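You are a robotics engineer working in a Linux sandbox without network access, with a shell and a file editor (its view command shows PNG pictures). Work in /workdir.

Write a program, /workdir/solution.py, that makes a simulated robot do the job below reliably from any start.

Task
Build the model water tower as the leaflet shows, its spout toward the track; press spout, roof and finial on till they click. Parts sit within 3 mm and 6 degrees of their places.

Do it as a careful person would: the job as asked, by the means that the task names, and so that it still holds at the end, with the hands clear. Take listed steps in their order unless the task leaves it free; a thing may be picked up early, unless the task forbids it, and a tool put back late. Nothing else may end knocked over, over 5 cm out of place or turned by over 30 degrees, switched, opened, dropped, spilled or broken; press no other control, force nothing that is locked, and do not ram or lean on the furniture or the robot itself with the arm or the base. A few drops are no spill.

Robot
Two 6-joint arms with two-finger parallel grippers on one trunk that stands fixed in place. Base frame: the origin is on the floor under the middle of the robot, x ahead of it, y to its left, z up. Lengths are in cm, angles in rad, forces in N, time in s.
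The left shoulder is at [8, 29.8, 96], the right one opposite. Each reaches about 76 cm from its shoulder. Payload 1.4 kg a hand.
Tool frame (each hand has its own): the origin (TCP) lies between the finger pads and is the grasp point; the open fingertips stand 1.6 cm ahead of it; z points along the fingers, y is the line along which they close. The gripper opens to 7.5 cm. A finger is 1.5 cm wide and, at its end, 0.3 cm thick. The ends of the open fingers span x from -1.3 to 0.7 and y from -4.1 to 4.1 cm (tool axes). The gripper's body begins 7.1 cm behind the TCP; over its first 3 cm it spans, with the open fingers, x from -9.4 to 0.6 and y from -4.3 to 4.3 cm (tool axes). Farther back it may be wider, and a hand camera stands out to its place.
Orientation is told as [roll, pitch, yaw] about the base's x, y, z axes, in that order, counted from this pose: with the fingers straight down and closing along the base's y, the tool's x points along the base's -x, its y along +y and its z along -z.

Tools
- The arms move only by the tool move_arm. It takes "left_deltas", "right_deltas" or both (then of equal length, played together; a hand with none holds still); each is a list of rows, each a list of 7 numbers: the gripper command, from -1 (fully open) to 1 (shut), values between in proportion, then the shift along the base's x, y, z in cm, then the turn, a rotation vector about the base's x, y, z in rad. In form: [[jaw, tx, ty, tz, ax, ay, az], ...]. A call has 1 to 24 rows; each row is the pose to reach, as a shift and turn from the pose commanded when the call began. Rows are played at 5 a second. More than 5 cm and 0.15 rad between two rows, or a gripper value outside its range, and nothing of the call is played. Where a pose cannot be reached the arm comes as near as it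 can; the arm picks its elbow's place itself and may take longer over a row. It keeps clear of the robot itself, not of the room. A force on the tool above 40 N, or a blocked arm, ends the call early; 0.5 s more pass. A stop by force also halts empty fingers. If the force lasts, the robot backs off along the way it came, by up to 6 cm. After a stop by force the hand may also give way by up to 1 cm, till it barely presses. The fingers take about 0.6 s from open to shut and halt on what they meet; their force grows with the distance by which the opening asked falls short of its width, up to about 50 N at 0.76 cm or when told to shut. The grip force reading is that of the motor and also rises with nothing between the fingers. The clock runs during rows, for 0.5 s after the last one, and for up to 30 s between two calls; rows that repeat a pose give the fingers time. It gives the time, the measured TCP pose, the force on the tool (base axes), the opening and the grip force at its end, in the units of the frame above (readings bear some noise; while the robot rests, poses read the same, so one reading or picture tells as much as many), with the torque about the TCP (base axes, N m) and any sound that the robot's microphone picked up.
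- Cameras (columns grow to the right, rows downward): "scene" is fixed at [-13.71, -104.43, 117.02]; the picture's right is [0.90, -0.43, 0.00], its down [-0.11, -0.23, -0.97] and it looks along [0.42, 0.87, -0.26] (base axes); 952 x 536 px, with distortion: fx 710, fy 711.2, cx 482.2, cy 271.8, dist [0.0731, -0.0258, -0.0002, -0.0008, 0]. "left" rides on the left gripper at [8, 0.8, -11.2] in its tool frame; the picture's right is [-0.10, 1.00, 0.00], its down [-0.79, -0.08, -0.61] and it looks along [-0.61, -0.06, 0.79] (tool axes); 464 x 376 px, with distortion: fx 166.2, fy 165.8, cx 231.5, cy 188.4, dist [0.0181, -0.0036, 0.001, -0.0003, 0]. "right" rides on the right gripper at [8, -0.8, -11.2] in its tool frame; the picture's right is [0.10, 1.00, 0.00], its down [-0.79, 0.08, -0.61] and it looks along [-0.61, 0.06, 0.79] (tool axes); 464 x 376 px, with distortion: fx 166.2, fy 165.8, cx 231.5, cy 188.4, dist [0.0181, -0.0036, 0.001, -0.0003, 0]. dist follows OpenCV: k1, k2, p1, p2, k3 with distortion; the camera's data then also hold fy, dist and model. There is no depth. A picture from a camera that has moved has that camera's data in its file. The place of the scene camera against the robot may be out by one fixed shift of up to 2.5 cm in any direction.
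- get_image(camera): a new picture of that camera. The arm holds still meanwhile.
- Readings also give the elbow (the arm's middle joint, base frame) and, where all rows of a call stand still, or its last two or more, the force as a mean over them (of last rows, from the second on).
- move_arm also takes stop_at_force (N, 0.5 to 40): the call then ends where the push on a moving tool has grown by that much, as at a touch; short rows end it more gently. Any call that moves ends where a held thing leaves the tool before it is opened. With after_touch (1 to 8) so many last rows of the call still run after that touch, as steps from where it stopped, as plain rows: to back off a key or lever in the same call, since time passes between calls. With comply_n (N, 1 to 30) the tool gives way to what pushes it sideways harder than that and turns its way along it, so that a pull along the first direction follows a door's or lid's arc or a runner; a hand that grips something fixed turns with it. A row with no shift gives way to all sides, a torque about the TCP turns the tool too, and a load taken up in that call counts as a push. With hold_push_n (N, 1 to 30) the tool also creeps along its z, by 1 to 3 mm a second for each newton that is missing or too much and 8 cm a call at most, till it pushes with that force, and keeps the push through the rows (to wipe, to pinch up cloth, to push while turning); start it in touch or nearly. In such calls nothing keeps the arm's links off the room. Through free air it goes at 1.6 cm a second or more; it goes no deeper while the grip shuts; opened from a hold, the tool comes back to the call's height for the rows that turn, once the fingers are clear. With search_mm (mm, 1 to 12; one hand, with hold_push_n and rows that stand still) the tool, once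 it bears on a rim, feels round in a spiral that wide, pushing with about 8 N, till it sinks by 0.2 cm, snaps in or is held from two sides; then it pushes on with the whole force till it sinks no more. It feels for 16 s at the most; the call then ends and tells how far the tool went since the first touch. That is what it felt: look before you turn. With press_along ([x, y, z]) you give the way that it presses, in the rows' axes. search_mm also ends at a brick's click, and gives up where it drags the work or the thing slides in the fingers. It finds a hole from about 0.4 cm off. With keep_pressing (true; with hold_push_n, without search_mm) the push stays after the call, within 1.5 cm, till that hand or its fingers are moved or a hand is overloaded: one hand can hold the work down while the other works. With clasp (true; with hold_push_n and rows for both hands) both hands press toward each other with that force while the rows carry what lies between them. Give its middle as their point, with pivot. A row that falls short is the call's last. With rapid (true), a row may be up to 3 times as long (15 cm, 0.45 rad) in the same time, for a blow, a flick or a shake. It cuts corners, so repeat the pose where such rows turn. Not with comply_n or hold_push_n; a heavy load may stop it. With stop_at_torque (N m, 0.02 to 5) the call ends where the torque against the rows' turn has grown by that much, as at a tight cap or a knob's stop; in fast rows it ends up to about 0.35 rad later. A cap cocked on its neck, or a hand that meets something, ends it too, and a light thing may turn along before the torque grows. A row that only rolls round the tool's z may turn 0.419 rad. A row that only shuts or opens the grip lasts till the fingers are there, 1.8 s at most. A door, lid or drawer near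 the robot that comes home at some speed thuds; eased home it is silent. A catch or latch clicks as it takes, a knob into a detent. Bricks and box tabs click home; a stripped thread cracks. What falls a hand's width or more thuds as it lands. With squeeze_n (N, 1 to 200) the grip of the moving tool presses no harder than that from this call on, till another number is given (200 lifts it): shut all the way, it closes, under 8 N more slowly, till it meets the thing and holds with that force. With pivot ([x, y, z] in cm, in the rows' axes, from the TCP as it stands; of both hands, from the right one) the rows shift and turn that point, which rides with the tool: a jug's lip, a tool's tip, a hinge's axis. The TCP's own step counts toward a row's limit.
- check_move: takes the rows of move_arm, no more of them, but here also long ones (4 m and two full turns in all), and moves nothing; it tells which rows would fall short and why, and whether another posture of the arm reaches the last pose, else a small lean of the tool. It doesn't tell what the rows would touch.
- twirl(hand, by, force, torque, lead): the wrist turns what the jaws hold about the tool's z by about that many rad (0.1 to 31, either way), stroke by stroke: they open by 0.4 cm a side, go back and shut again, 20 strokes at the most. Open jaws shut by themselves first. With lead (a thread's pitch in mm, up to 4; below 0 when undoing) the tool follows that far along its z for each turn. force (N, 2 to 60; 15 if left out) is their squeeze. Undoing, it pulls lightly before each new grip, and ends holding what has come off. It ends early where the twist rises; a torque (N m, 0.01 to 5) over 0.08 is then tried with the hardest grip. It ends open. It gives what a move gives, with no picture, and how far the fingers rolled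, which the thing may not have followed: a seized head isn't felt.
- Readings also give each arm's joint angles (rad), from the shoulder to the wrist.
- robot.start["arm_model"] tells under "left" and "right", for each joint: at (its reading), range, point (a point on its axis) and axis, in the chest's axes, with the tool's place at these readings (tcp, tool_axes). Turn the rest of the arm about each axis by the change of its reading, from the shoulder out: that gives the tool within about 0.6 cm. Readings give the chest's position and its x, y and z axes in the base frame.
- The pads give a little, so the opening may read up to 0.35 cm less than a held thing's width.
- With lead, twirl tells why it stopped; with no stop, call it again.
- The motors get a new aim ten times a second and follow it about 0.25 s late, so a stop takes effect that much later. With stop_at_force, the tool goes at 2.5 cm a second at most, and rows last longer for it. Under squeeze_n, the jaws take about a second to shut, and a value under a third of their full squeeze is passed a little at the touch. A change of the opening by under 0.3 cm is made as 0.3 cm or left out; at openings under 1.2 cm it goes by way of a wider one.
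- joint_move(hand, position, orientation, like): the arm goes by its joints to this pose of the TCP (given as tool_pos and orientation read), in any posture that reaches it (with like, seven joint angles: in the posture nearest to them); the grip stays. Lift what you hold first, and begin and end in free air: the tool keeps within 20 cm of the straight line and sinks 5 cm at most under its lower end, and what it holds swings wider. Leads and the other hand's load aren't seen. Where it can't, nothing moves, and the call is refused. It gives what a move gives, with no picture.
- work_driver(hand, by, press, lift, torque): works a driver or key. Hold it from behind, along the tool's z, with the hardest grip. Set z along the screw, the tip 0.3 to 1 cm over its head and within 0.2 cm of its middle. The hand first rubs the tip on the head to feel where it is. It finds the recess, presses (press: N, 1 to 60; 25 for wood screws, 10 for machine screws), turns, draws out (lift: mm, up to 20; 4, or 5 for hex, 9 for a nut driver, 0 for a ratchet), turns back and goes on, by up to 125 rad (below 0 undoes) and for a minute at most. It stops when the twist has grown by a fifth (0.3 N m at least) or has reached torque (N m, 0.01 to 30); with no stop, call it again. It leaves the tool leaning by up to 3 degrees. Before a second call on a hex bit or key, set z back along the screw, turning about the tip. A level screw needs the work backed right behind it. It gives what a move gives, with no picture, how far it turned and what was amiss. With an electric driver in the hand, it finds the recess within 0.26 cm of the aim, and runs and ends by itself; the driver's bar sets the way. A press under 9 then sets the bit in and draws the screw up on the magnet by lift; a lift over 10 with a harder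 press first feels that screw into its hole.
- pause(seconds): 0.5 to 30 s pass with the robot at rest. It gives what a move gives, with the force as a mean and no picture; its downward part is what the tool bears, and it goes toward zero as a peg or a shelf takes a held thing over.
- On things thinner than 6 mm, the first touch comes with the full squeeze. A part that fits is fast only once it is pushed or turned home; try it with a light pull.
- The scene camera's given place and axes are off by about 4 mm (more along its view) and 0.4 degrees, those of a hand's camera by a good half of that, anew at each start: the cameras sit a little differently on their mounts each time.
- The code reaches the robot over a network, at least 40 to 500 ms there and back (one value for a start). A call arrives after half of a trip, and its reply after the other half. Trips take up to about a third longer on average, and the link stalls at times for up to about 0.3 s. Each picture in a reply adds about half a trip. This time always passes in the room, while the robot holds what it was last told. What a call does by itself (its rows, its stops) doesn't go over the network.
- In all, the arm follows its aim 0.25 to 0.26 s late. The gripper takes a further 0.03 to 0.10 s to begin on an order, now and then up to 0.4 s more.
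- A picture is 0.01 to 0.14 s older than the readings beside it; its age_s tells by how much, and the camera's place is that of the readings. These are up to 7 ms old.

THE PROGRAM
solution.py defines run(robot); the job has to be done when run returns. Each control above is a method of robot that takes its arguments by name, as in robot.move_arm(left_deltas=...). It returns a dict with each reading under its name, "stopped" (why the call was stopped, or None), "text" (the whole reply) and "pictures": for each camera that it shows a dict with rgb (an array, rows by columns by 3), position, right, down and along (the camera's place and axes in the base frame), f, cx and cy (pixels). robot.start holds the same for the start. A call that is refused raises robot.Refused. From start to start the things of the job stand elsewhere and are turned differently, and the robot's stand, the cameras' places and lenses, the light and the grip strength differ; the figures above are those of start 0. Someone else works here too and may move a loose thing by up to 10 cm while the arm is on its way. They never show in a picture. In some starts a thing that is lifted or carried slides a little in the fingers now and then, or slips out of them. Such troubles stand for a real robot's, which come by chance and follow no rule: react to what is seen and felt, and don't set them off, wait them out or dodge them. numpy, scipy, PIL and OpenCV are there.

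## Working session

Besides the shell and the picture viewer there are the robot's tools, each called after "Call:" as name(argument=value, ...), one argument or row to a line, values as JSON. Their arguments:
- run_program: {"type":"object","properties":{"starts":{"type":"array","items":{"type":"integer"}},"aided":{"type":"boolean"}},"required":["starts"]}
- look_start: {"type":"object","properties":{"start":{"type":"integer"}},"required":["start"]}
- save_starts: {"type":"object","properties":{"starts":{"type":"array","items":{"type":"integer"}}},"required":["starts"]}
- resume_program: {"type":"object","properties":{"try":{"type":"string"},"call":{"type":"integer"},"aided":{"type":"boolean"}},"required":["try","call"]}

Start 0 reads:
time_s: 0.0
left_tool_pos: [36.1, 26.51, 96.46]
left_orientation: [0.002, -0.005, -0.001]
left_force: [-0.4, -0.9, 0.3]
left_wrist_torque: [0.05, -0.03, -0.02]
left_grip_width: 7.51
left_grasp_force: 0.0
left_joint angles: [0.101, 0.283, 0.0, 1.562, 1.293, 1.573, 0.099]
left_elbow: [15.3, 29.0, 121.4]
right_tool_pos: [29.08, -41.45, 96.52]
right_orientation: [-0.009, -0.002, -0.004]
right_force: [0.0, -0.1, 0.3]
right_wrist_torque: [-0.04, 0.0, -0.04]
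right_grip_width: 7.51
right_grasp_force: 0.2
right_joint angles: [-0.391, 0.094, 0.0, 1.785, 1.257, 1.578, -0.389]
right_elbow: [10.1, -31.68, 122.29]
chest position: [-0.0, 0.01, 96.01]
chest axes: [[1.0, -0.0002, 0.0], [0.0002, 1.0, 0.0], [0.0, 0.0, 1.0]]
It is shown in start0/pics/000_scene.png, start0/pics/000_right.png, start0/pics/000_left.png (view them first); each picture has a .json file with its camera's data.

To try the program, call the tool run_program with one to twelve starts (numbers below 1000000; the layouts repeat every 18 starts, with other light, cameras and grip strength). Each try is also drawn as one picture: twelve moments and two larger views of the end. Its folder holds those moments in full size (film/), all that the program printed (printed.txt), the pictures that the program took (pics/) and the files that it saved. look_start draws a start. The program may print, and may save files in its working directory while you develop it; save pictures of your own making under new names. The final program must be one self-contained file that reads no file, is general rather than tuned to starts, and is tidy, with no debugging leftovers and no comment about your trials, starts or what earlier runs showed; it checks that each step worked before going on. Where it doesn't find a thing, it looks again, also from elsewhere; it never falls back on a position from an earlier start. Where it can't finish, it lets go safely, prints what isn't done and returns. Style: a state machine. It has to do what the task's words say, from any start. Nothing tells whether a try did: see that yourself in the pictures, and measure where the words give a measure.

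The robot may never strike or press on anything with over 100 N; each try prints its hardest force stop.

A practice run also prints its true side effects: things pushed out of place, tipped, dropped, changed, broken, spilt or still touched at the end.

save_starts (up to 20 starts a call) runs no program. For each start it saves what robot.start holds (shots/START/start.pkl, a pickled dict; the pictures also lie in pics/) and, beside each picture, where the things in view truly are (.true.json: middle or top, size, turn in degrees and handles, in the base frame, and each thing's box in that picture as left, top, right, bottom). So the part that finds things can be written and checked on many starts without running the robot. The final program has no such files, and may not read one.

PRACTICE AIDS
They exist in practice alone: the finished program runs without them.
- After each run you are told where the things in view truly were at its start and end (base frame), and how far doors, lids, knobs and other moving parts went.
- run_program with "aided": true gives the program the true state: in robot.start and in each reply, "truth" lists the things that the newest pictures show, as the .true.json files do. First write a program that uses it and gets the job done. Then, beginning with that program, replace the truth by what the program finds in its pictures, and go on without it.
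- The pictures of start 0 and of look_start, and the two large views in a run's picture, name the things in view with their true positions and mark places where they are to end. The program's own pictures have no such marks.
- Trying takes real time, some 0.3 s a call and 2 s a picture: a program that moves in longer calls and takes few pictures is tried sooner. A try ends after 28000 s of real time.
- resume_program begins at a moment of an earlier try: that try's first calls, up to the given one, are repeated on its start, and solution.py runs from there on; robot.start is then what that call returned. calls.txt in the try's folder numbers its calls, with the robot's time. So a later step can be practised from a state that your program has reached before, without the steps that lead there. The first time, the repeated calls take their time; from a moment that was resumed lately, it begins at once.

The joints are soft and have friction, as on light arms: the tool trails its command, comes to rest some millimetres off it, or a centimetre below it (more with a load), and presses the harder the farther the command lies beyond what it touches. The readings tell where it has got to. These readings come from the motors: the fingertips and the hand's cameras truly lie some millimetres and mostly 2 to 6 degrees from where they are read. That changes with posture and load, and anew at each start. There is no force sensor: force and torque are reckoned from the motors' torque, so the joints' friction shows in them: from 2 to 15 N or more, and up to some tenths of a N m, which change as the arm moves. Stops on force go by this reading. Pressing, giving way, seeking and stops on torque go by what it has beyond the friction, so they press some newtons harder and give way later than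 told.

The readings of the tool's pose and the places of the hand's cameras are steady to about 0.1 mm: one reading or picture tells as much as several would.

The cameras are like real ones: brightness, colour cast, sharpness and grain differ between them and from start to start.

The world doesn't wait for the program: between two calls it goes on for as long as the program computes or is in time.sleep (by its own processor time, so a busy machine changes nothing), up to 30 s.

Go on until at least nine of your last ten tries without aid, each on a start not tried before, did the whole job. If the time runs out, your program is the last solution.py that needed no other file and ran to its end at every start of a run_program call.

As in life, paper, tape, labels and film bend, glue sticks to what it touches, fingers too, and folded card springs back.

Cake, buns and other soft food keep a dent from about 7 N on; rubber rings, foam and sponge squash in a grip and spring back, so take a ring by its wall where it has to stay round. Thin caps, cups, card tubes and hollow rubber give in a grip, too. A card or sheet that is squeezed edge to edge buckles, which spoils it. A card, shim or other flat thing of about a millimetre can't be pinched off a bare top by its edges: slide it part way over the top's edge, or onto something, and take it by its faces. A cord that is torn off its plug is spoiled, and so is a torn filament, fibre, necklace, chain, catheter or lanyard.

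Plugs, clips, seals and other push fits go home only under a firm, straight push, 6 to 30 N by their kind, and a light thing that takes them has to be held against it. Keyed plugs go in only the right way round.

```bash
cd /workdir; ls -laR . | head -50; cat start0/pics/*.json; nproc; free -g; python3 -V
```

```text
.:
total 16
drwxr-xr-x  4 agent agent 4096 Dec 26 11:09 .
drwxr-xr-x 22 root  root  4096 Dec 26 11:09 ..
drwxr-xr-x  2 agent agent 4096 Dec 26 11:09 pics
drwxr-xr-x  3 agent agent 4096 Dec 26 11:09 start0

./pics:
total 8
drwxr-xr-x 2 agent agent 4096 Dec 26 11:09 .
drwxr-xr-x 4 agent agent 4096 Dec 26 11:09 ..

./start0:
total 12
drwxr-xr-x 3 agent agent 4096 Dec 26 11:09 .
drwxr-xr-x 4 agent agent 4096 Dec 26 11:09 ..
drwxr-xr-x 2 agent agent 4096 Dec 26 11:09 pics

./start0/pics:
total 1152
drwxr-xr-x 2 agent agent   4096 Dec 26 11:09 .
drwxr-xr-x 3 agent agent   4096 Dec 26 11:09 ..
-rw-r--r-- 1 agent agent    273 Jan  1  1970 000_left.json
-rw-r--r-- 1 agent agent 267457 Jan  1  1970 000_left.png
-rw-r--r-- 1 agent agent    276 Jan  1  1970 000_right.json
-rw-r--r-- 1 agent agent 272949 Jan  1  1970 000_right.png
-rw-r--r-- 1 agent agent    278 Jan  1  1970 000_scene.json
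-rw-r--r-- 1 agent agent 610405 Jan  1  1970 000_scene.png
{"position": [28.11, 27.23, 107.6], "right": [0.0985, 0.9951, 0.0023], "down": [0.7846, -0.079, 0.6151], "along": [0.6122, -0.0588, -0.7885], "f": 166.2, "cx": 231.5, "cy": 188.4, "fy": 165.8, "dist": [0.0181, -0.0036, 0.001, -0.0003, 0], "model": "radial", "age_s": 0.138}{"position": [21.02, -42.13, 107.66], "right": [-0.0956, 0.9954, -0.0085], "down": [0.7865, 0.0808, 0.6123], "along": [0.6101, 0.0519, -0.7906], "f": 166.2, "cx": 231.5, "cy": 188.4, "fy": 165.8, "dist": [0.0181, -0.0036, 0.001, -0.0003, 0], "model": "radial", "age_s": 0.113}{"position": [-13.71, -104.43, 117.02], "right": [0.9016, -0.4325, 0.0], "down": [-0.1104, -0.2301, -0.9669], "along": [0.4182, 0.8718, -0.2552], "f": 710.0, "cx": 482.2, "cy": 271.8, "fy": 711.2, "dist": [0.0731, -0.0258, -0.0002, -0.0008, 0], "model": "radial", "age_s": 0.12}2
               total        used        free      shared  buff/cache   available
Mem:               3           0           3           0           0           3
Swap:              0           0           0
Python 3.13.15
```

View /workdir/start0/pics/000_scene.png

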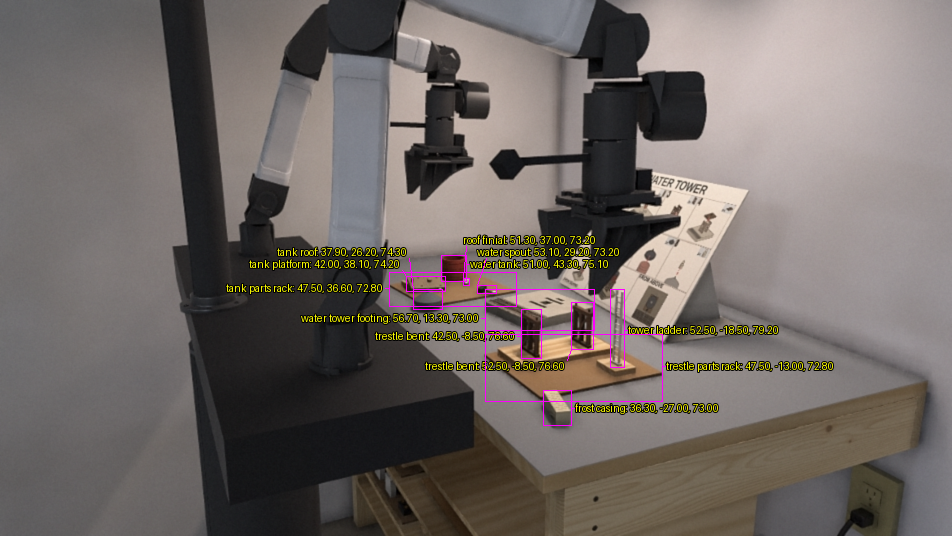

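View /workdir/start0/pics/000_right.png

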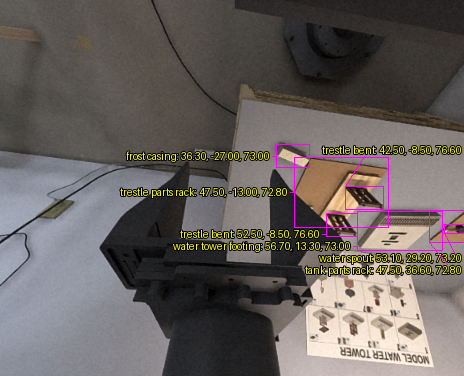

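View /workdir/start0/pics/000_left.png

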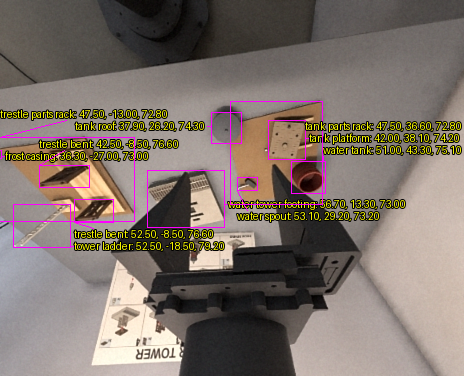

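Call:
save_starts(
  starts=[0,1,2,3,4,5,6,7,8,9,10,11,12,13,14,15,16,17],
)

```text
shots/0: start.pkl, pics/000_scene.true.json, pics/000_right.true.json, pics/000_left.true.json
shots/1: start.pkl, pics/000_scene.true.json, pics/000_right.true.json, pics/000_left.true.json
shots/2: start.pkl, pics/000_scene.true.json, pics/000_right.true.json, pics/000_left.true.json
shots/3: start.pkl, pics/000_scene.true.json, pics/000_right.true.json, pics/000_left.true.json
shots/4: start.pkl, pics/000_scene.true.json, pics/000_right.true.json, pics/000_left.true.json
shots/5: start.pkl, pics/000_scene.true.json, pics/000_right.true.json, pics/000_left.true.json
shots/6: start.pkl, pics/000_scene.true.json, pics/000_right.true.json, pics/000_left.true.json
shots/7: start.pkl, pics/000_scene.true.json, pics/000_right.true.json, pics/000_left.true.json
shots/8: start.pkl, pics/000_scene.true.json, pics/000_right.true.json, pics/000_left.true.json
shots/9: start.pkl, pics/000_scene.true.json, pics/000_right.true.json, pics/000_left.true.json
shots/10: start.pkl, pics/000_scene.true.json, pics/000_right.true.json, pics/000_left.true.json
shots/11: start.pkl, pics/000_scene.true.json, pics/000_right.true.json, pics/000_left.true.json
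shots/12: start.pkl, pics/000_scene.true.json, pics/000_right.true.json, pics/000_left.true.json
shots/13: start.pkl, pics/000_scene.true.json, pics/000_right.true.json, pics/000_left.true.json
shots/14: start.pkl, pics/000_scene.true.json, pics/000_right.true.json, pics/000_left.true.json
shots/15: start.pkl, pics/000_scene.true.json, pics/000_right.true.json, pics/000_left.true.json
shots/16: start.pkl, pics/000_scene.true.json, pics/000_right.true.json, pics/000_left.true.json
shots/17: start.pkl, pics/000_scene.true.json, pics/000_right.true.json, pics/000_left.true.json
```

```bash
cd /workdir; ls shots/0 shots/0/pics; cat shots/0/pics/000_scene.true.json; echo; python3 -c "
import pickle
d=pickle.load(open('shots/0/start.pkl','rb'))
for k,v in d.items():
    if k=='pictures':
        for c,p in v.items(): print(c,{a:(b.shape if hasattr(b,'shape') else b) for a,b in p.items()})
    else: print(k,':',v)
"; pip list 2>/dev/null
```

```text
shots/0:
pics
start.pkl

shots/0/pics:
000_left.json
000_left.png
000_left.true.json
000_right.json
000_right.png
000_right.true.json
000_scene.json
000_scene.png
000_scene.true.json
{"time_s": 0.0, "things": [{"name": "water tower footing", "centre": [56.7, 13.3, 73.0], "size": [15.0, 16.0, 2.0], "yaw": -81.0, "tilt": 0, "foot_top_z": [72.0, 74.0], "box": [485, 289, 594, 330]}, {"name": "frost casing", "centre": [36.3, -27.0, 73.0], "size": [2.0, 2.0, 6.9], "yaw": -117.0, "tilt": 90, "foot_top_z": [72.0, 74.0], "box": [543, 390, 571, 425]}, {"name": "trestle bent", "centre": [42.5, -8.5, 76.6], "size": [5.2, 0.8, 7.6], "yaw": -90.0, "tilt": 0, "foot_top_z": [72.8, 80.4], "box": [521, 309, 541, 358]}, {"name": "trestle bent", "centre": [52.5, -8.5, 76.6], "size": [5.2, 0.8, 7.6], "yaw": -90.0, "tilt": 0, "foot_top_z": [72.8, 80.4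], "box": [571, 302, 593, 349]}, {"name": "tank platform", "centre": [42.0, 38.1, 74.2], "size": [5.8, 7.7, 1.7], "yaw": -98.0, "tilt": 12, "foot_top_z": [72.6, 75.8], "box": [406, 276, 445, 291]}, {"name": "water tank", "centre": [51.0, 43.3, 75.1], "size": [5.6, 5.5, 5.0], "yaw": -146.0, "tilt": 0, "foot_top_z": [72.6, 77.6], "box": [441, 255, 466, 281]}, {"name": "tower ladder", "centre": [52.5, -18.5, 79.2], "size": [2.0, 0.8, 12.8], "yaw": -90.0, "tilt": 0, "foot_top_z": [72.8, 85.6], "box": [610, 289, 624, 367]}, {"name": "water spout", "centre": [53.1, 29.2, 73.2], "size": [1.2, 4.2, 3.3], "yaw": -66.0, "tilt": 90, "foot_top_z": [72.6, 73.8], "box": [477, 285, 496, 293]}, {"name": "tank roof", "centre": [37.9, 26.2, 74.3], "size": [5.9, 5.9, 3.5], "yaw": 69.0, "tilt": 0, "foot_top_z": [72.6, 76.1], "box": [413, 289, 442, 309]}, {"name": "roof finial", "centre": [51.3, 37.0, 73.2], "size": [1.3, 1.3, 2.3], "yaw": 170.0, "tilt": 90, "foot_top_z": [72.6, 73.9], "box": [463, 278, 469, 285]}, {"name": "tank parts rack", "centre": [47.5, 36.6, 72.8], "size": [19.0, 22.0, 1.6], "yaw": -84.0, "tilt": 0, "foot_top_z": [72.0, 73.6], "box": [389, 272, 516, 306]}, {"name": "trestle parts rack", "centre": [47.5, -13.0, 72.8], "size": [19.0, 22.0, 1.6], "yaw": -90.0, "tilt": 0, "foot_top_z": [72.0, 73.6], "box": [485, 334, 662, 401]}]}
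stopped : None
text : time_s: 0.0
left_tool_pos: [36.1, 26.51, 96.46]
left_orientation: [0.002, -0.005, -0.001]
left_force: [-0.4, -0.9, 0.3]
left_wrist_torque: [0.05, -0.03, -0.02]
left_grip_width: 7.51
left_grasp_force: 0.0
left_joint angles: [0.101, 0.283, 0.0, 1.562, 1.293, 1.573, 0.099]
left_elbow: [15.3, 29.0, 121.4]
right_tool_pos: [29.08, -41.45, 96.52]
right_orientation: [-0.009, -0.002, -0.004]
right_force: [0.0, -0.1, 0.3]
right_wrist_torque: [-0.04, 0.0, -0.04]
right_grip_width: 7.51
right_grasp_force: 0.2
right_joint angles: [-0.391, 0.094, 0.0, 1.785, 1.257, 1.578, -0.389]
right_elbow: [10.1, -31.68, 122.29]
chest position: [-0.0, 0.01, 96.01]
chest axes: [[1.0, -0.0002, 0.0], [0.0002, 1.0, 0.0], [0.0, 0.0, 1.0]]
time_s : 0.0
left_tool_pos : [36.1, 26.51, 96.46]
left_orientation : [0.002, -0.005, -0.001]
left_force : [-0.4, -0.9, 0.3]
left_wrist_torque : [0.05, -0.03, -0.02]
left_grip_width : 7.51
left_grasp_force : 0.0
left_joint angles : [0.101, 0.283, 0.0, 1.562, 1.293, 1.573, 0.099]
left_elbow : [15.3, 29.0, 121.4]
right_tool_pos : [29.08, -41.45, 96.52]
right_orientation : [-0.009, -0.002, -0.004]
right_force : [0.0, -0.1, 0.3]
right_wrist_torque : [-0.04, 0.0, -0.04]
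right_grip_width : 7.51
right_grasp_force : 0.2
right_joint angles : [-0.391, 0.094, 0.0, 1.785, 1.257, 1.578, -0.389]
right_elbow : [10.1, -31.68, 122.29]
chest position : [-0.0, 0.01, 96.01]
chest axes : [[1.0, -0.0002, 0.0], [0.0002, 1.0, 0.0], [0.0, 0.0, 1.0]]
scene {'position': (3,), 'right': (3,), 'down': (3,), 'along': (3,), 'f': 710.0, 'cx': 482.2, 'cy': 271.8, 'fy': 711.2, 'dist': (5,), 'model': 'radial', 'age_s': 0.12, 'rgb': (536, 952, 3)}
right {'position': (3,), 'right': (3,), 'down': (3,), 'along': (3,), 'f': 166.2, 'cx': 231.5, 'cy': 188.4, 'fy': 165.8, 'dist': (5,), 'model': 'radial', 'age_s': 0.113, 'rgb': (376, 464, 3)}
left {'position': (3,), 'right': (3,), 'down': (3,), 'along': (3,), 'f': 166.2, 'cx': 231.5, 'cy': 188.4, 'fy': 165.8, 'dist': (5,), 'model': 'radial', 'age_s': 0.138, 'rgb': (376, 464, 3)}
arm_model : {'left': {'at': [0.10193, 0.28239, 0.0, 1.56155, 1.29242, 1.57341, 0.10001], 'range': [[-2.58309, 3.01942], [-1.53589, 2.05949], [0.0, 0.0], [0.03491, 3.05433], [-1.53589, 1.53589], [0.03491, 3.10669], [-2.05949, 2.05949]], 'point': [[6.0, 30.0, -4.09], [7.99, 29.79, 0.0], [7.99, 29.79, 0.0], [15.31, 29.04, 25.35], [40.39, 26.48, 24.52], [44.35, 26.07, 17.14], [40.44, 26.48, 13.59]], 'axis': [[0.0, 0.0, -1.0], [0.1018, 0.9948, 0.0], [0.0, 0.0, 0.0], [0.1018, 0.9948, 0.0], [0.1018, 0.9948, 0.0], [0.9948, -0.1018, 0.0051], [-0.0054, -0.0021, 1.0]], 'slides': [False, False, False, False, False, False, False], 'tcp': [36.11, 26.52, 0.47], 'tool_axes': [[-1.0, 0.0019, -0.0054], [0.0019, 1.0, 0.0021], [0.0054, 0.0021, -1.0]]}, 'right': {'at': [-0.39165, 0.09407, 0.0, 1.7853, 1.25664, 1.5776, -0.38868], 'range': [[-2.58309, 3.01942], [-1.53589, 2.05949], [0.0, 0.0], [0.03491, 3.05433], [-1.53589, 1.53589], [0.03491, 3.10669], [-2.05949, 2.05949]],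 'point': [[6.0, -30.0, -4.09], [7.85, -30.76, 0.0], [7.85, -30.76, 0.0], [10.14, -31.71, 26.28], [33.4, -41.31, 24.56], [37.09, -42.84, 17.18], [33.45, -41.36, 13.63]], 'axis': [[0.0, 0.0, 1.0], [0.3817, 0.9243, 0.0], [0.0, 0.0, 0.0], [0.3817, 0.9243, 0.0], [0.3817, 0.9243, 0.0], [-0.9243, 0.3817, -0.0055], [0.0025, -0.0083, -1.0]], 'slides': [False, False, False, False, False, False, False], 'tcp': [29.08, -41.46, 0.52], 'tool_axes': [[-1.0, 0.0029, -0.0025], [0.003, 1.0, -0.0083], [0.0025, -0.0083, -1.0]]}}
```

```bash
cd /workdir; cat > tt.py <<'E'
import json,pickle,glob,sys
import numpy as np
for s in range(18):
    th={}
    for c in ['scene','left','right']:
        for t in json.load(open(f'shots/{s}/pics/000_{c}.true.json'))['things']:
            th[(t['name'],tuple(t['centre']))]=t
    d=pickle.load(open(f'shots/{s}/start.pkl','rb'))
    print('---',s,d['left_tool_pos'],d['right_tool_pos'],np.round(d['pictures']['scene']['position'],1),d['chest position'], d['pictures']['left']['f'])
    for k in sorted(th):
        t=th[k]; print('   ',t['name'],t['centre'],t['size'],t['yaw'],t['tilt'],t['foot_top_z'])
E
python3 tt.py; python3 -c "import cv2,scipy,numpy;print(cv2.__version__,scipy.__version__,numpy.__version__)"; which gcc g++ cc; python3 -c "import torch" ; python3 -c "import matplotlib"; python3 -c "import numba"
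```

```text
--- 0 [36.1, 26.51, 96.46] [29.08, -41.45, 96.52] [ -13.7 -104.4  117. ] [-0.0, 0.01, 96.01] 166.2
    frost casing [36.3, -27.0, 73.0] [2.0, 2.0, 6.9] -117.0 90 [72.0, 74.0]
    roof finial [51.3, 37.0, 73.2] [1.3, 1.3, 2.3] 170.0 90 [72.6, 73.9]
    tank parts rack [47.5, 36.6, 72.8] [19.0, 22.0, 1.6] -84.0 0 [72.0, 73.6]
    tank platform [42.0, 38.1, 74.2] [5.8, 7.7, 1.7] -98.0 12 [72.6, 75.8]
    tank roof [37.9, 26.2, 74.3] [5.9, 5.9, 3.5] 69.0 0 [72.6, 76.1]
    tower ladder [52.5, -18.5, 79.2] [2.0, 0.8, 12.8] -90.0 0 [72.8, 85.6]
    trestle bent [42.5, -8.5, 76.6] [5.2, 0.8, 7.6] -90.0 0 [72.8, 80.4]
    trestle bent [52.5, -8.5, 76.6] [5.2, 0.8, 7.6] -90.0 0 [72.8, 80.4]
    trestle parts rack [47.5, -13.0, 72.8] [19.0, 22.0, 1.6] -90.0 0 [72.0, 73.6]
    water spout [53.1, 29.2, 73.2] [1.2, 4.2, 3.3] -66.0 90 [72.6, 73.8]
    water tank [51.0, 43.3, 75.1] [5.6, 5.5, 5.0] -146.0 0 [72.6, 77.6]
    water tower footing [56.7, 13.3, 73.0] [15.0, 16.0, 2.0] -81.0 0 [72.0, 74.0]
--- 1 [34.57, 19.1, 94.23] [28.02, -43.3, 100.7] [-10.  -70.2 119.4] [-0.01, 0.01, 95.98] 166.2
    frost casing [41.8, -21.4, 76.1] [2.0, 2.0, 6.9] -133.0 0 [72.6, 79.5]
    roof finial [44.1, 18.6, 72.6] [1.3, 1.3, 2.3] -138.0 90 [71.9, 73.4]
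    tank parts rack [52.5, 31.0, 72.8] [19.0, 22.0, 1.6] -90.0 0 [72.0, 73.6]
    tank platform [40.9, 41.6, 73.6] [5.8, 7.7, 1.7] -91.0 17 [72.0, 75.3]
    tank roof [52.2, 23.0, 74.3] [5.9, 5.9, 3.5] 123.0 0 [72.6, 76.1]
    tower ladder [52.3, -23.6, 79.2] [2.0, 0.8, 12.8] -88.0 0 [72.8, 85.6]
    trestle bent [42.1, -13.9, 76.6] [5.2, 0.8, 7.6] -88.0 0 [72.8, 80.4]
    trestle bent [52.1, -13.6, 76.6] [5.2, 0.8, 7.6] -88.0 0 [72.8, 80.4]
    trestle parts rack [47.2, -18.3, 72.8] [19.0, 22.0, 1.6] -88.0 0 [72.0, 73.6]
    water spout [60.3, 41.3, 72.8] [1.2, 4.2, 3.3] 142.0 90 [72.0, 73.6]
    water tank [61.7, 34.2, 75.1] [5.6, 5.5, 5.0] 103.0 0 [72.6, 77.6]
    water tower footing [48.0, 6.1, 73.0] [15.0, 16.0, 2.0] 76.0 0 [72.0, 74.0]
--- 2 [29.02, 41.41, 97.6] [34.5, -24.66, 94.2] [ 12.7 -79.3 109.5] [0.0, 0.01, 95.98] 166.2
    frost casing [37.8, -33.9, 76.1] [2.0, 2.0, 6.9] 97.0 0 [72.6, 79.5]
    tank parts rack [45.5, 15.0, 72.8] [19.0, 22.0, 1.6] -106.0 0 [72.0, 73.6]
    tank platform [40.8, 22.8, 74.4] [5.8, 7.7, 1.7] 88.0 0 [73.6, 75.3]
    tank roof [39.6, 5.6, 74.2] [5.9, 5.9, 3.5] 79.0 11 [71.8, 76.5]
    tower ladder [47.5, -38.5, 79.2] [2.0, 0.8, 12.8] -90.0 0 [72.8, 85.6]
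    trestle bent [37.5, -28.5, 76.6] [5.2, 0.8, 7.6] -90.0 0 [72.8, 80.4]
    trestle bent [47.5, -28.5, 76.6] [5.2, 0.8, 7.6] -90.0 0 [72.8, 80.4]
    trestle parts rack [42.5, -33.0, 72.8] [19.0, 22.0, 1.6] -90.0 0 [72.0, 73.6]
    water spout [47.0, 21.6, 73.2] [1.2, 4.2, 3.3] -126.0 90 [72.6, 73.8]
    water tank [52.8, 18.1, 75.1] [5.6, 5.5, 5.0] -106.0 0 [72.6, 77.6]
    water tower footing [40.4, -8.3, 73.0] [15.0, 16.0, 2.0] -103.0 0 [72.0, 74.0]
--- 3 [31.28, 12.03, 98.9] [38.08, -18.36, 94.23] [ 21.  -78.6 115.1] [-0.0, -0.0, 96.01] 166.2
    frost casing [26.1, -32.5, 76.1] [2.0, 2.0, 6.9] 137.0 0 [72.6, 79.5]
    roof finial [38.2, 27.4, 73.2] [1.3, 1.3, 2.3] 40.0 90 [72.5, 74.0]
    tank parts rack [36.4, 23.4, 72.8] [19.0, 22.0, 1.6] -102.0 0 [72.0, 73.6]
    tank platform [28.0, 31.9, 74.1] [5.8, 7.7, 1.7] 3.0 20 [72.0, 76.1]
    tank roof [45.8, 12.2, 74.3] [5.9, 5.9, 3.5] -69.0 15 [71.5, 77.1]
    tower ladder [41.3, -33.2, 79.2] [2.0, 0.8, 12.8] -89.0 0 [72.8, 85.6]
    trestle bent [31.2, -23.4, 76.6] [5.2, 0.8, 7.6] -89.0 0 [72.8, 80.4]
    trestle bent [41.2, -23.2, 76.6] [5.2, 0.8, 7.6] -89.0 0 [72.8, 80.4]
    trestle parts rack [36.2, -27.8, 72.8] [19.0, 22.0, 1.6] -89.0 0 [72.0, 73.6]
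    water spout [28.5, 24.1, 73.2] [1.2, 4.2, 3.3] -141.0 90 [72.6, 73.8]
    water tank [43.5, 27.0, 75.1] [5.6, 5.5, 5.0] -102.0 0 [72.6, 77.6]
    water tower footing [43.9, -6.9, 73.0] [15.0, 16.0, 2.0] 93.0 0 [72.0, 74.0]
    water tower leaflet [66.3, -4.6, 85.3] [42.0, 19.3, 26.5] -89.0 0 [72.0, 98.5]
--- 4 [32.58, 6.91, 94.25] [30.56, -24.99, 99.84] [ 21.9 -85.1 103.4] [-0.01, 0.01, 96.01] 166.2
    frost casing [43.3, -34.7, 76.1] [2.0, 2.0, 6.9] -96.0 0 [72.6, 79.5]
    roof finial [31.7, 24.3, 73.2] [1.3, 1.3, 2.3] 54.0 90 [72.5, 74.0]
    tank parts rack [41.2, 13.8, 72.8] [19.0, 22.0, 1.6] -98.0 0 [72.0, 73.6]
    tank platform [41.0, 25.0, 73.7] [5.8, 7.7, 1.7] -25.0 13 [72.0, 75.4]
    tank roof [30.8, 4.9, 74.2] [5.9, 5.9, 3.5] 4.0 13 [71.7, 76.7]
    tower ladder [42.8, -38.4, 79.2] [2.0, 0.8, 12.8] -88.0 0 [72.8, 85.6]
    trestle bent [32.4, -28.9, 76.6] [5.2, 0.8, 7.6] -88.0 0 [72.8, 80.4]
    trestle bent [42.4, -28.4, 76.6] [5.2, 0.8, 7.6] -88.0 0 [72.8, 80.4]
    trestle parts rack [37.6, -33.1, 72.8] [19.0, 22.0, 1.6] -88.0 0 [72.0, 73.6]
    water spout [47.2, 15.8, 73.2] [1.2, 4.2, 3.3] -86.0 90 [72.6, 73.8]
    water tank [49.3, 25.1, 74.8] [5.6, 5.5, 5.0] 83.0 6 [72.0, 77.6]
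    water tower footing [31.5, -9.4, 73.0] [15.0, 16.0, 2.0] -167.0 0 [72.0, 74.0]
    water tower leaflet [69.0, -7.2, 85.3] [42.0, 19.3, 26.5] -86.0 0 [72.0, 98.5]
--- 5 [35.53, 23.15, 94.22] [31.8, -10.29, 94.22] [ 19.4 -69.4 121.8] [-0.01, -0.0, 96.0] 166.2
    frost casing [56.2, -20.8, 73.0] [2.0, 2.0, 6.9] 100.0 90 [72.0, 74.0]
    roof finial [38.1, 20.4, 72.6] [1.3, 1.3, 2.3] -73.0 90 [71.7, 73.6]
    tank parts rack [39.9, 30.9, 72.8] [19.0, 22.0, 1.6] -89.0 0 [72.0, 73.6]
    tank platform [32.4, 37.6, 74.4] [5.8, 7.7, 1.7] 132.0 0 [73.6, 75.3]
    tank roof [31.1, 20.4, 74.2] [5.9, 5.9, 3.5] 10.0 13 [71.8, 76.7]
    tower ladder [45.9, -23.7, 79.2] [2.0, 0.8, 12.8] -89.0 0 [72.8, 85.6]
    trestle bent [35.7, -13.8, 76.6] [5.2, 0.8, 7.6] -89.0 0 [72.8, 80.4]
    trestle bent [45.7, -13.7, 76.6] [5.2, 0.8, 7.6] -89.0 0 [72.8, 80.4]
    trestle parts rack [40.8, -18.3, 72.8] [19.0, 22.0, 1.6] -89.0 0 [72.0, 73.6]
    water spout [34.5, 28.5, 73.2] [1.2, 4.2, 3.3] -61.0 90 [72.6, 73.8]
    water tank [48.6, 37.2, 75.1] [5.6, 5.5, 5.0] 179.0 0 [72.6, 77.6]
    water tower footing [53.0, 10.0, 73.0] [15.0, 16.0, 2.0] -173.0 0 [72.0, 74.0]
--- 6 [23.24, 49.68, 94.23] [28.26, -42.57, 98.09] [ -6.5 -71.4 121.8] [0.0, 0.01, 96.0] 166.2
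    frost casing [40.0, -19.6, 76.1] [2.0, 2.0, 6.9] 75.0 0 [72.6, 79.5]
    roof finial [45.8, 37.4, 73.2] [1.3, 1.3, 2.3] 114.0 90 [72.5, 74.0]
    tank parts rack [42.5, 31.0, 72.8] [19.0, 22.0, 1.6] -90.0 0 [72.0, 73.6]
    tank platform [31.0, 40.2, 73.4] [5.8, 7.7, 1.7] 146.0 7 [72.0, 74.8]
    tank roof [54.4, 26.1, 74.2] [5.9, 5.9, 3.5] 161.0 12 [71.7, 76.7]
    tower ladder [53.2, -23.6, 79.2] [2.0, 0.8, 12.8] -92.0 0 [72.8, 85.6]
    trestle bent [43.5, -13.3, 76.6] [5.2, 0.8, 7.6] -92.0 0 [72.8, 80.4]
    trestle bent [53.5, -13.6, 76.6] [5.2, 0.8, 7.6] -92.0 0 [72.8, 80.4]
    trestle parts rack [48.4, -17.9, 72.8] [19.0, 22.0, 1.6] -92.0 0 [72.0, 73.6]
    water spout [36.0, 24.0, 73.2] [1.2, 4.2, 3.3] 106.0 90 [72.6, 73.8]
    water tank [51.9, 41.5, 75.0] [5.6, 5.5, 5.0] 57.0 10 [71.8, 78.1]
    water tower footing [47.3, 8.7, 73.0] [15.0, 16.0, 2.0] -10.0 0 [72.0, 74.0]
--- 7 [35.61, 16.99, 94.22] [25.98, -45.99, 101.72] [   1.7 -120.5  119.3] [0.0, 0.01, 96.0] 166.2
    frost casing [37.9, -24.0, 76.1] [2.0, 2.0, 6.9] -62.0 0 [72.6, 79.5]
    roof finial [37.7, 36.6, 72.6] [1.3, 1.3, 2.3] 23.0 90 [72.0, 73.3]
    tank parts rack [37.5, 26.0, 72.8] [19.0, 22.0, 1.6] -90.0 0 [72.0, 73.6]
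    tank platform [27.4, 30.4, 74.1] [5.8, 7.7, 1.7] -81.0 17 [72.0, 76.2]
    tank roof [48.9, 15.7, 74.2] [5.9, 5.9, 3.5] -23.0 12 [71.6, 76.8]
    tower ladder [44.0, -28.0, 79.2] [2.0, 0.8, 12.8] -86.0 0 [72.8, 85.6]
    trestle bent [33.4, -18.8, 76.6] [5.2, 0.8, 7.6] -86.0 0 [72.8, 80.4]
    trestle bent [43.3, -18.1, 76.6] [5.2, 0.8, 7.6] -86.0 0 [72.8, 80.4]
    trestle parts rack [38.7, -22.9, 72.8] [19.0, 22.0, 1.6] -86.0 0 [72.0, 73.6]
    water spout [36.0, 15.6, 73.2] [1.2, 4.2, 3.3] -116.0 90 [72.6, 73.8]
    water tank [49.9, 33.3, 74.9] [5.6, 5.5, 5.0] 169.0 9 [71.9, 77.9]
    water tower footing [34.5, 0.5, 73.0] [15.0, 16.0, 2.0] -66.0 0 [72.0, 74.0]
    water tower leaflet [65.7, 8.8, 85.3] [42.0, 19.3, 26.5] -85.0 0 [72.0, 98.5]
--- 8 [36.89, 14.53, 94.2] [30.55, -13.61, 101.85] [  0.6 -75.2 103.2] [0.01, 0.01, 96.01] 166.2
    frost casing [54.4, -29.7, 73.0] [2.0, 2.0, 6.9] 139.0 90 [72.0, 74.0]
    roof finial [47.9, 16.8, 73.2] [1.3, 1.3, 2.3] 105.0 90 [72.4, 74.1]
    tank parts rack [41.0, 25.4, 72.8] [19.0, 22.0, 1.6] -88.0 0 [72.0, 73.6]
    tank platform [37.3, 27.1, 74.1] [5.8, 7.7, 1.7] -116.0 14 [72.6, 75.7]
    tank roof [29.2, 15.1, 74.1] [5.9, 5.9, 3.5] -68.0 11 [71.8, 76.5]
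    tower ladder [42.5, -28.5, 79.2] [2.0, 0.8, 12.8] -90.0 0 [72.8, 85.6]
    trestle bent [32.5, -18.5, 76.6] [5.2, 0.8, 7.6] -90.0 0 [72.8, 80.4]
    trestle bent [42.5, -18.5, 76.6] [5.2, 0.8, 7.6] -90.0 0 [72.8, 80.4]
    trestle parts rack [37.5, -23.0, 72.8] [19.0, 22.0, 1.6] -90.0 0 [72.0, 73.6]
    water spout [25.4, 34.8, 72.6] [1.2, 4.2, 3.3] -96.0 90 [72.0, 73.2]
    water tank [46.5, 36.9, 74.9] [5.6, 5.5, 5.0] 19.0 8 [71.9, 77.8]
    water tower footing [45.0, 1.9, 73.0] [15.0, 16.0, 2.0] -68.0 0 [72.0, 74.0]
    water tower leaflet [71.3, 6.7, 85.3] [42.0, 19.3, 26.5] -86.0 0 [72.0, 98.5]
--- 9 [29.32, 15.97, 98.38] [33.98, -50.95, 94.12] [ -2.7 -82.2 115.2] [0.02, 0.0, 96.01] 166.2
    frost casing [45.9, -24.4, 76.1] [2.0, 2.0, 6.9] 138.0 0 [72.6, 79.5]
    roof finial [31.5, 18.7, 73.2] [1.3, 1.3, 2.3] 67.0 90 [72.4, 74.1]
    tank parts rack [42.5, 26.0, 72.8] [19.0, 22.0, 1.6] -90.0 0 [72.0, 73.6]
    tank platform [38.6, 36.9, 73.8] [5.8, 7.7, 1.7] -40.0 14 [72.0, 75.5]
    tank roof [45.1, 19.6, 74.3] [5.9, 5.9, 3.5] -121.0 0 [72.6, 76.1]
    tower ladder [47.5, -28.5, 79.2] [2.0, 0.8, 12.8] -90.0 0 [72.8, 85.6]
    trestle bent [37.5, -18.5, 76.6] [5.2, 0.8, 7.6] -90.0 0 [72.8, 80.4]
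    trestle bent [47.5, -18.5, 76.6] [5.2, 0.8, 7.6] -90.0 0 [72.8, 80.4]
    trestle parts rack [42.5, -23.0, 72.8] [19.0, 22.0, 1.6] -90.0 0 [72.0, 73.6]
    water spout [33.3, 23.4, 73.2] [1.2, 4.2, 3.3] -166.0 90 [72.6, 73.8]
    water tank [54.2, 28.7, 75.0] [5.6, 5.5, 5.0] 16.0 12 [71.9, 78.1]
    water tower footing [54.5, 3.4, 73.0] [15.0, 16.0, 2.0] 132.0 0 [72.0, 74.0]
--- 10 [34.87, 18.56, 94.22] [26.13, -46.41, 98.4] [ -8.3 -81.6 111.4] [-0.01, 0.0, 95.98] 166.2
    frost casing [36.9, -25.5, 76.1] [2.0, 2.0, 6.9] 174.0 0 [72.6, 79.5]
    roof finial [35.4, 15.4, 72.6] [1.3, 1.3, 2.3] -149.0 90 [71.9, 73.4]
    tank parts rack [48.7, 26.3, 72.8] [19.0, 22.0, 1.6] -88.0 0 [72.0, 73.6]
    tank platform [36.4, 30.9, 73.8] [5.8, 7.7, 1.7] -130.0 11 [72.0, 75.6]
    tank roof [44.0, 15.8, 74.2] [5.9, 5.9, 3.5] -99.0 13 [71.7, 76.7]
    tower ladder [50.5, -28.4, 79.2] [2.0, 0.8, 12.8] -91.0 0 [72.8, 85.6]
    trestle bent [40.6, -18.3, 76.6] [5.2, 0.8, 7.6] -91.0 0 [72.8, 80.4]
    trestle bent [50.6, -18.4, 76.6] [5.2, 0.8, 7.6] -91.0 0 [72.8, 80.4]
    trestle parts rack [45.6, -22.8, 72.8] [19.0, 22.0, 1.6] -91.0 0 [72.0, 73.6]
    water spout [55.8, 23.7, 73.2] [1.2, 4.2, 3.3] -121.0 90 [72.6, 73.8]
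    water tank [57.0, 30.1, 75.1] [5.6, 5.5, 5.0] -107.0 0 [72.6, 77.6]
    water tower footing [51.0, -0.2, 73.0] [15.0, 16.0, 2.0] -34.0 0 [72.0, 74.0]
--- 11 [30.51, 13.97, 97.42] [30.63, -13.27, 98.12] [  0.6 -59.6 117.7] [0.0, 0.01, 96.0] 166.2
    frost casing [40.2, -20.6, 76.1] [2.0, 2.0, 6.9] -22.0 0 [72.6, 79.5]
    roof finial [48.5, 31.3, 73.2] [1.3, 1.3, 2.3] -4.0 90 [72.5, 74.0]
    tank parts rack [42.5, 30.1, 72.8] [19.0, 22.0, 1.6] -85.0 0 [72.0, 73.6]
    tank platform [54.9, 21.5, 73.4] [5.8, 7.7, 1.7] -26.0 10 [72.0, 74.7]
    tank roof [43.4, 20.8, 74.3] [5.9, 5.9, 3.5] 109.0 0 [72.6, 76.1]
    tower ladder [47.5, -23.5, 79.2] [2.0, 0.8, 12.8] -90.0 0 [72.8, 85.6]
    trestle bent [37.5, -13.5, 76.6] [5.2, 0.8, 7.6] -90.0 0 [72.8, 80.4]
    trestle bent [47.5, -13.5, 76.6] [5.2, 0.8, 7.6] -90.0 0 [72.8, 80.4]
    trestle parts rack [42.5, -18.0, 72.8] [19.0, 22.0, 1.6] -90.0 0 [72.0, 73.6]
    water spout [41.0, 38.8, 73.5] [1.2, 4.2, 3.3] 95.0 80 [72.0, 75.0]
    water tank [50.3, 38.5, 75.1] [5.6, 5.5, 5.0] -43.0 0 [72.6, 77.6]
    water tower footing [40.5, 6.6, 73.0] [15.0, 16.0, 2.0] -3.0 0 [72.0, 74.0]
--- 12 [32.1, 9.4, 96.69] [37.79, -23.13, 94.2] [   6.2 -108.3  133.3] [0.0, 0.0, 96.01] 166.2
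    frost casing [41.3, -32.1, 76.1] [2.0, 2.0, 6.9] -21.0 0 [72.6, 79.5]
    roof finial [41.6, 17.5, 73.2] [1.3, 1.3, 2.3] 109.0 90 [72.4, 74.1]
    tank parts rack [42.5, 21.0, 72.8] [19.0, 22.0, 1.6] -90.0 0 [72.0, 73.6]
    tank platform [31.0, 31.5, 73.7] [5.8, 7.7, 1.7] 33.0 12 [72.0, 75.3]
    tank roof [51.7, 12.9, 74.3] [5.9, 5.9, 3.5] -107.0 0 [72.6, 76.1]
    tower ladder [46.1, -33.5, 79.2] [2.0, 0.8, 12.8] -93.0 0 [72.8, 85.6]
    trestle bent [36.6, -23.0, 76.6] [5.2, 0.8, 7.6] -93.0 0 [72.8, 80.4]
    trestle bent [46.6, -23.5, 76.6] [5.2, 0.8, 7.6] -93.0 0 [72.8, 80.4]
    trestle parts rack [41.4, -27.7, 72.8] [19.0, 22.0, 1.6] -93.0 0 [72.0, 73.6]
    water spout [45.4, 24.1, 73.2] [1.2, 4.2, 3.3] 75.0 90 [72.6, 73.8]
    water tank [52.8, 25.0, 75.1] [5.6, 5.5, 5.0] 58.0 0 [72.6, 77.6]
    water tower footing [54.5, -4.8, 73.0] [15.0, 16.0, 2.0] -82.0 0 [72.0, 74.0]
--- 13 [34.42, 19.43, 94.21] [32.63, -6.89, 94.24] [ 32.8 -71.5 106.5] [-0.01, -0.0, 95.99] 166.2
    frost casing [34.8, -19.7, 76.1] [2.0, 2.0, 6.9] -54.0 0 [72.6, 79.5]
    roof finial [33.6, 40.5, 73.1] [1.3, 1.3, 2.3] 91.0 0 [72.0, 74.3]
    tank parts rack [42.8, 30.4, 72.8] [19.0, 22.0, 1.6] -85.0 0 [72.0, 73.6]
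    tank platform [34.1, 26.1, 73.4] [5.8, 7.7, 1.7] -24.0 0 [72.6, 74.3]
    tank roof [55.1, 25.7, 74.2] [5.9, 5.9, 3.5] -166.0 12 [71.8, 76.6]
    tower ladder [47.5, -23.5, 79.2] [2.0, 0.8, 12.8] -90.0 0 [72.8, 85.6]
    trestle bent [37.5, -13.5, 76.6] [5.2, 0.8, 7.6] -90.0 0 [72.8, 80.4]
    trestle bent [47.5, -13.5, 76.6] [5.2, 0.8, 7.6] -90.0 0 [72.8, 80.4]
    trestle parts rack [42.5, -18.0, 72.8] [19.0, 22.0, 1.6] -90.0 0 [72.0, 73.6]
    water spout [46.4, 39.1, 73.2] [1.2, 4.2, 3.3] 162.0 90 [72.6, 73.8]
    water tank [55.2, 38.8, 74.8] [5.6, 5.5, 5.0] -124.0 7 [71.9, 77.8]
    water tower footing [39.2, 7.2, 73.0] [15.0, 16.0, 2.0] -95.0 0 [72.0, 74.0]
    water tower leaflet [75.0, 0.6, 85.3] [42.0, 19.3, 26.5] -86.0 0 [72.0, 98.5]
--- 14 [31.62, 11.16, 94.19] [34.85, -18.47, 94.2] [ 18.6 -73.2 103.1] [-0.02, -0.01, 96.0] 166.2
    frost casing [45.8, -9.9, 73.3] [2.0, 2.0, 6.9] 90.0 95 [72.0, 74.6]
    roof finial [31.7, 6.3, 72.6] [1.3, 1.3, 2.3] 120.0 90 [72.0, 73.3]
    tank parts rack [42.5, 26.0, 72.8] [19.0, 22.0, 1.6] -90.0 0 [72.0, 73.6]
    tank platform [30.9, 23.2, 73.4] [5.8, 7.7, 1.7] -13.0 8 [72.0, 74.7]
    tank roof [46.4, 20.2, 74.3] [5.9, 5.9, 3.5] -38.0 0 [72.6, 76.1]
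    tower ladder [45.8, -28.1, 79.2] [2.0, 0.8, 12.8] -91.0 0 [72.8, 85.6]
    trestle bent [35.9, -18.0, 76.6] [5.2, 0.8, 7.6] -91.0 0 [72.8, 80.4]
    trestle bent [45.9, -18.1, 76.6] [5.2, 0.8, 7.6] -91.0 0 [72.8, 80.4]
    trestle parts rack [40.9, -22.6, 72.8] [19.0, 22.0, 1.6] -91.0 0 [72.0, 73.6]
    water spout [47.4, 37.0, 72.7] [1.2, 4.2, 3.3] 90.0 86 [71.4, 74.0]
    water tank [55.0, 35.6, 74.9] [5.6, 5.5, 5.0] -29.0 9 [71.8, 78.0]
    water tower footing [51.1, 3.1, 73.0] [15.0, 16.0, 2.0] -33.0 0 [72.0, 74.0]
--- 15 [36.81, 14.32, 94.19] [24.62, -48.03, 100.02] [  -9.8 -115.6  113.2] [-0.01, -0.0, 96.0] 166.2
    frost casing [56.0, -32.3, 76.1] [2.0, 2.0, 6.9] 47.0 0 [72.6, 79.5]
    roof finial [45.5, 10.0, 72.6] [1.3, 1.3, 2.3] -18.0 90 [72.0, 73.3]
    tank parts rack [45.4, 22.7, 72.8] [19.0, 22.0, 1.6] -81.0 0 [72.0, 73.6]
    tank platform [55.1, 22.6, 73.4] [5.8, 7.7, 1.7] 17.0 0 [72.6, 74.3]
    tank roof [37.4, 10.6, 74.2] [5.9, 5.9, 3.5] -101.0 11 [71.7, 76.6]
    tower ladder [52.5, -33.5, 79.2] [2.0, 0.8, 12.8] -90.0 0 [72.8, 85.6]
    trestle bent [42.5, -23.5, 76.6] [5.2, 0.8, 7.6] -90.0 0 [72.8, 80.4]
    trestle bent [52.5, -23.5, 76.6] [5.2, 0.8, 7.6] -90.0 0 [72.8, 80.4]
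    trestle parts rack [47.5, -28.0, 72.8] [19.0, 22.0, 1.6] -90.0 0 [72.0, 73.6]
    water spout [44.9, 15.8, 73.2] [1.2, 4.2, 3.3] 1.0 90 [72.6, 73.8]
    water tank [59.3, 31.6, 74.5] [5.6, 5.5, 5.0] -14.0 0 [72.0, 77.0]
    water tower footing [59.8, -2.1, 73.0] [15.0, 16.0, 2.0] -10.0 0 [72.0, 74.0]
--- 16 [33.2, 21.64, 94.18] [27.2, -2.56, 94.2] [ -75.5 -212.2  196.6] [0.01, -0.01, 96.0] 166.2
    frost casing [37.3, -3.5, 73.0] [2.0, 2.0, 6.9] -168.0 90 [72.0, 74.0]
    roof finial [27.4, 30.5, 72.6] [1.3, 1.3, 2.3] -58.0 90 [71.7, 73.6]
    tank parts rack [41.2, 31.8, 72.8] [19.0, 22.0, 1.6] -101.0 0 [72.0, 73.6]
    tank platform [31.6, 40.3, 73.9] [5.8, 7.7, 1.7] -68.0 13 [72.0, 75.9]
    tank roof [43.6, 25.2, 74.3] [5.9, 5.9, 3.5] 164.0 0 [72.6, 76.1]
    tower ladder [43.6, -23.1, 79.2] [2.0, 0.8, 12.8] -88.0 0 [72.8, 85.6]
    trestle bent [33.2, -13.5, 76.6] [5.2, 0.8, 7.6] -88.0 0 [72.8, 80.4]
    trestle bent [43.2, -13.1, 76.6] [5.2, 0.8, 7.6] -88.0 0 [72.8, 80.4]
    trestle parts rack [38.4, -17.8, 72.8] [19.0, 22.0, 1.6] -88.0 0 [72.0, 73.6]
    water spout [31.8, 29.0, 73.2] [1.2, 4.2, 3.3] -10.0 90 [72.6, 73.8]
    water tank [49.8, 33.2, 75.1] [5.6, 5.5, 5.0] -136.0 0 [72.6, 77.6]
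    water tower footing [31.1, 10.2, 73.0] [15.0, 16.0, 2.0] -2.0 0 [72.0, 74.0]
--- 17 [32.35, 22.65, 98.37] [27.11, -3.8, 98.08] [  2.5 -69.8 106. ] [0.01, -0.02, 96.0] 166.2
    frost casing [31.7, -26.9, 76.1] [2.0, 2.0, 6.9] -12.0 0 [72.6, 79.5]
    roof finial [35.5, 22.0, 73.2] [1.3, 1.3, 2.3] 11.0 90 [72.4, 74.1]
    tank parts rack [32.9, 30.5, 72.8] [19.0, 22.0, 1.6] -84.0 0 [72.0, 73.6]
    tank platform [26.0, 31.9, 74.1] [5.8, 7.7, 1.7] 45.0 10 [72.6, 75.7]
    tank roof [35.8, 31.7, 74.3] [5.9, 5.9, 3.5] 78.0 0 [72.6, 76.1]
    tower ladder [37.8, -23.9, 79.2] [2.0, 0.8, 12.8] -90.0 0 [72.8, 85.6]
    trestle bent [27.7, -13.9, 76.6] [5.2, 0.8, 7.6] -90.0 0 [72.8, 80.4]
    trestle bent [37.7, -13.9, 76.6] [5.2, 0.8, 7.6] -90.0 0 [72.8, 80.4]
    trestle parts rack [32.7, -18.4, 72.8] [19.0, 22.0, 1.6] -90.0 0 [72.0, 73.6]
    water spout [27.7, 23.2, 73.2] [1.2, 4.2, 3.3] -98.0 90 [72.6, 73.8]
    water tank [44.4, 37.7, 74.9] [5.6, 5.5, 5.0] 75.0 10 [71.9, 78.0]
    water tower footing [33.5, 6.7, 73.0] [15.0, 16.0, 2.0] 153.0 0 [72.0, 74.0]
    water tower leaflet [65.6, -3.6, 85.3] [42.0, 19.3, 26.5] -90.0 0 [72.0, 98.5]
4.12.0 1.16.1 2.3.5which: no gcc in (/usr/local/sbin:/usr/local/bin:/usr/sbin:/usr/bin:/sbin:/bin)
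which: no g++ in (/usr/local/sbin:/usr/local/bin:/usr/sbin:/usr/bin:/sbin:/bin)
which: no cc in (/usr/local/sbin:/usr/local/bin:/usr/sbin:/usr/bin:/sbin:/bin)
Traceback (most recent call last):
  File "<string>", line 1, in <module>
    import torch
ModuleNotFoundError: No module named 'torch'
Traceback (most recent call last):
  File "<string>", line 1, in <module>
    import matplotlib
ModuleNotFoundError: No module named 'matplotlib'
Traceback (most recent call last):
  File "<string>", line 1, in <module>
    import numba
ModuleNotFoundError: No module named 'numba'
```

```bash
cd /workdir; python3 -c "
from PIL import Image
W=Image.new('RGB',(952*2,536*3))
for i,s in enumerate([3,4,5,8,13,16]):
    W.paste(Image.open(f'shots/{s}/pics/000_scene.png'),((i%2)*952,(i//2)*536))
W.save('m.png')
"
```

```text
(no output)
```

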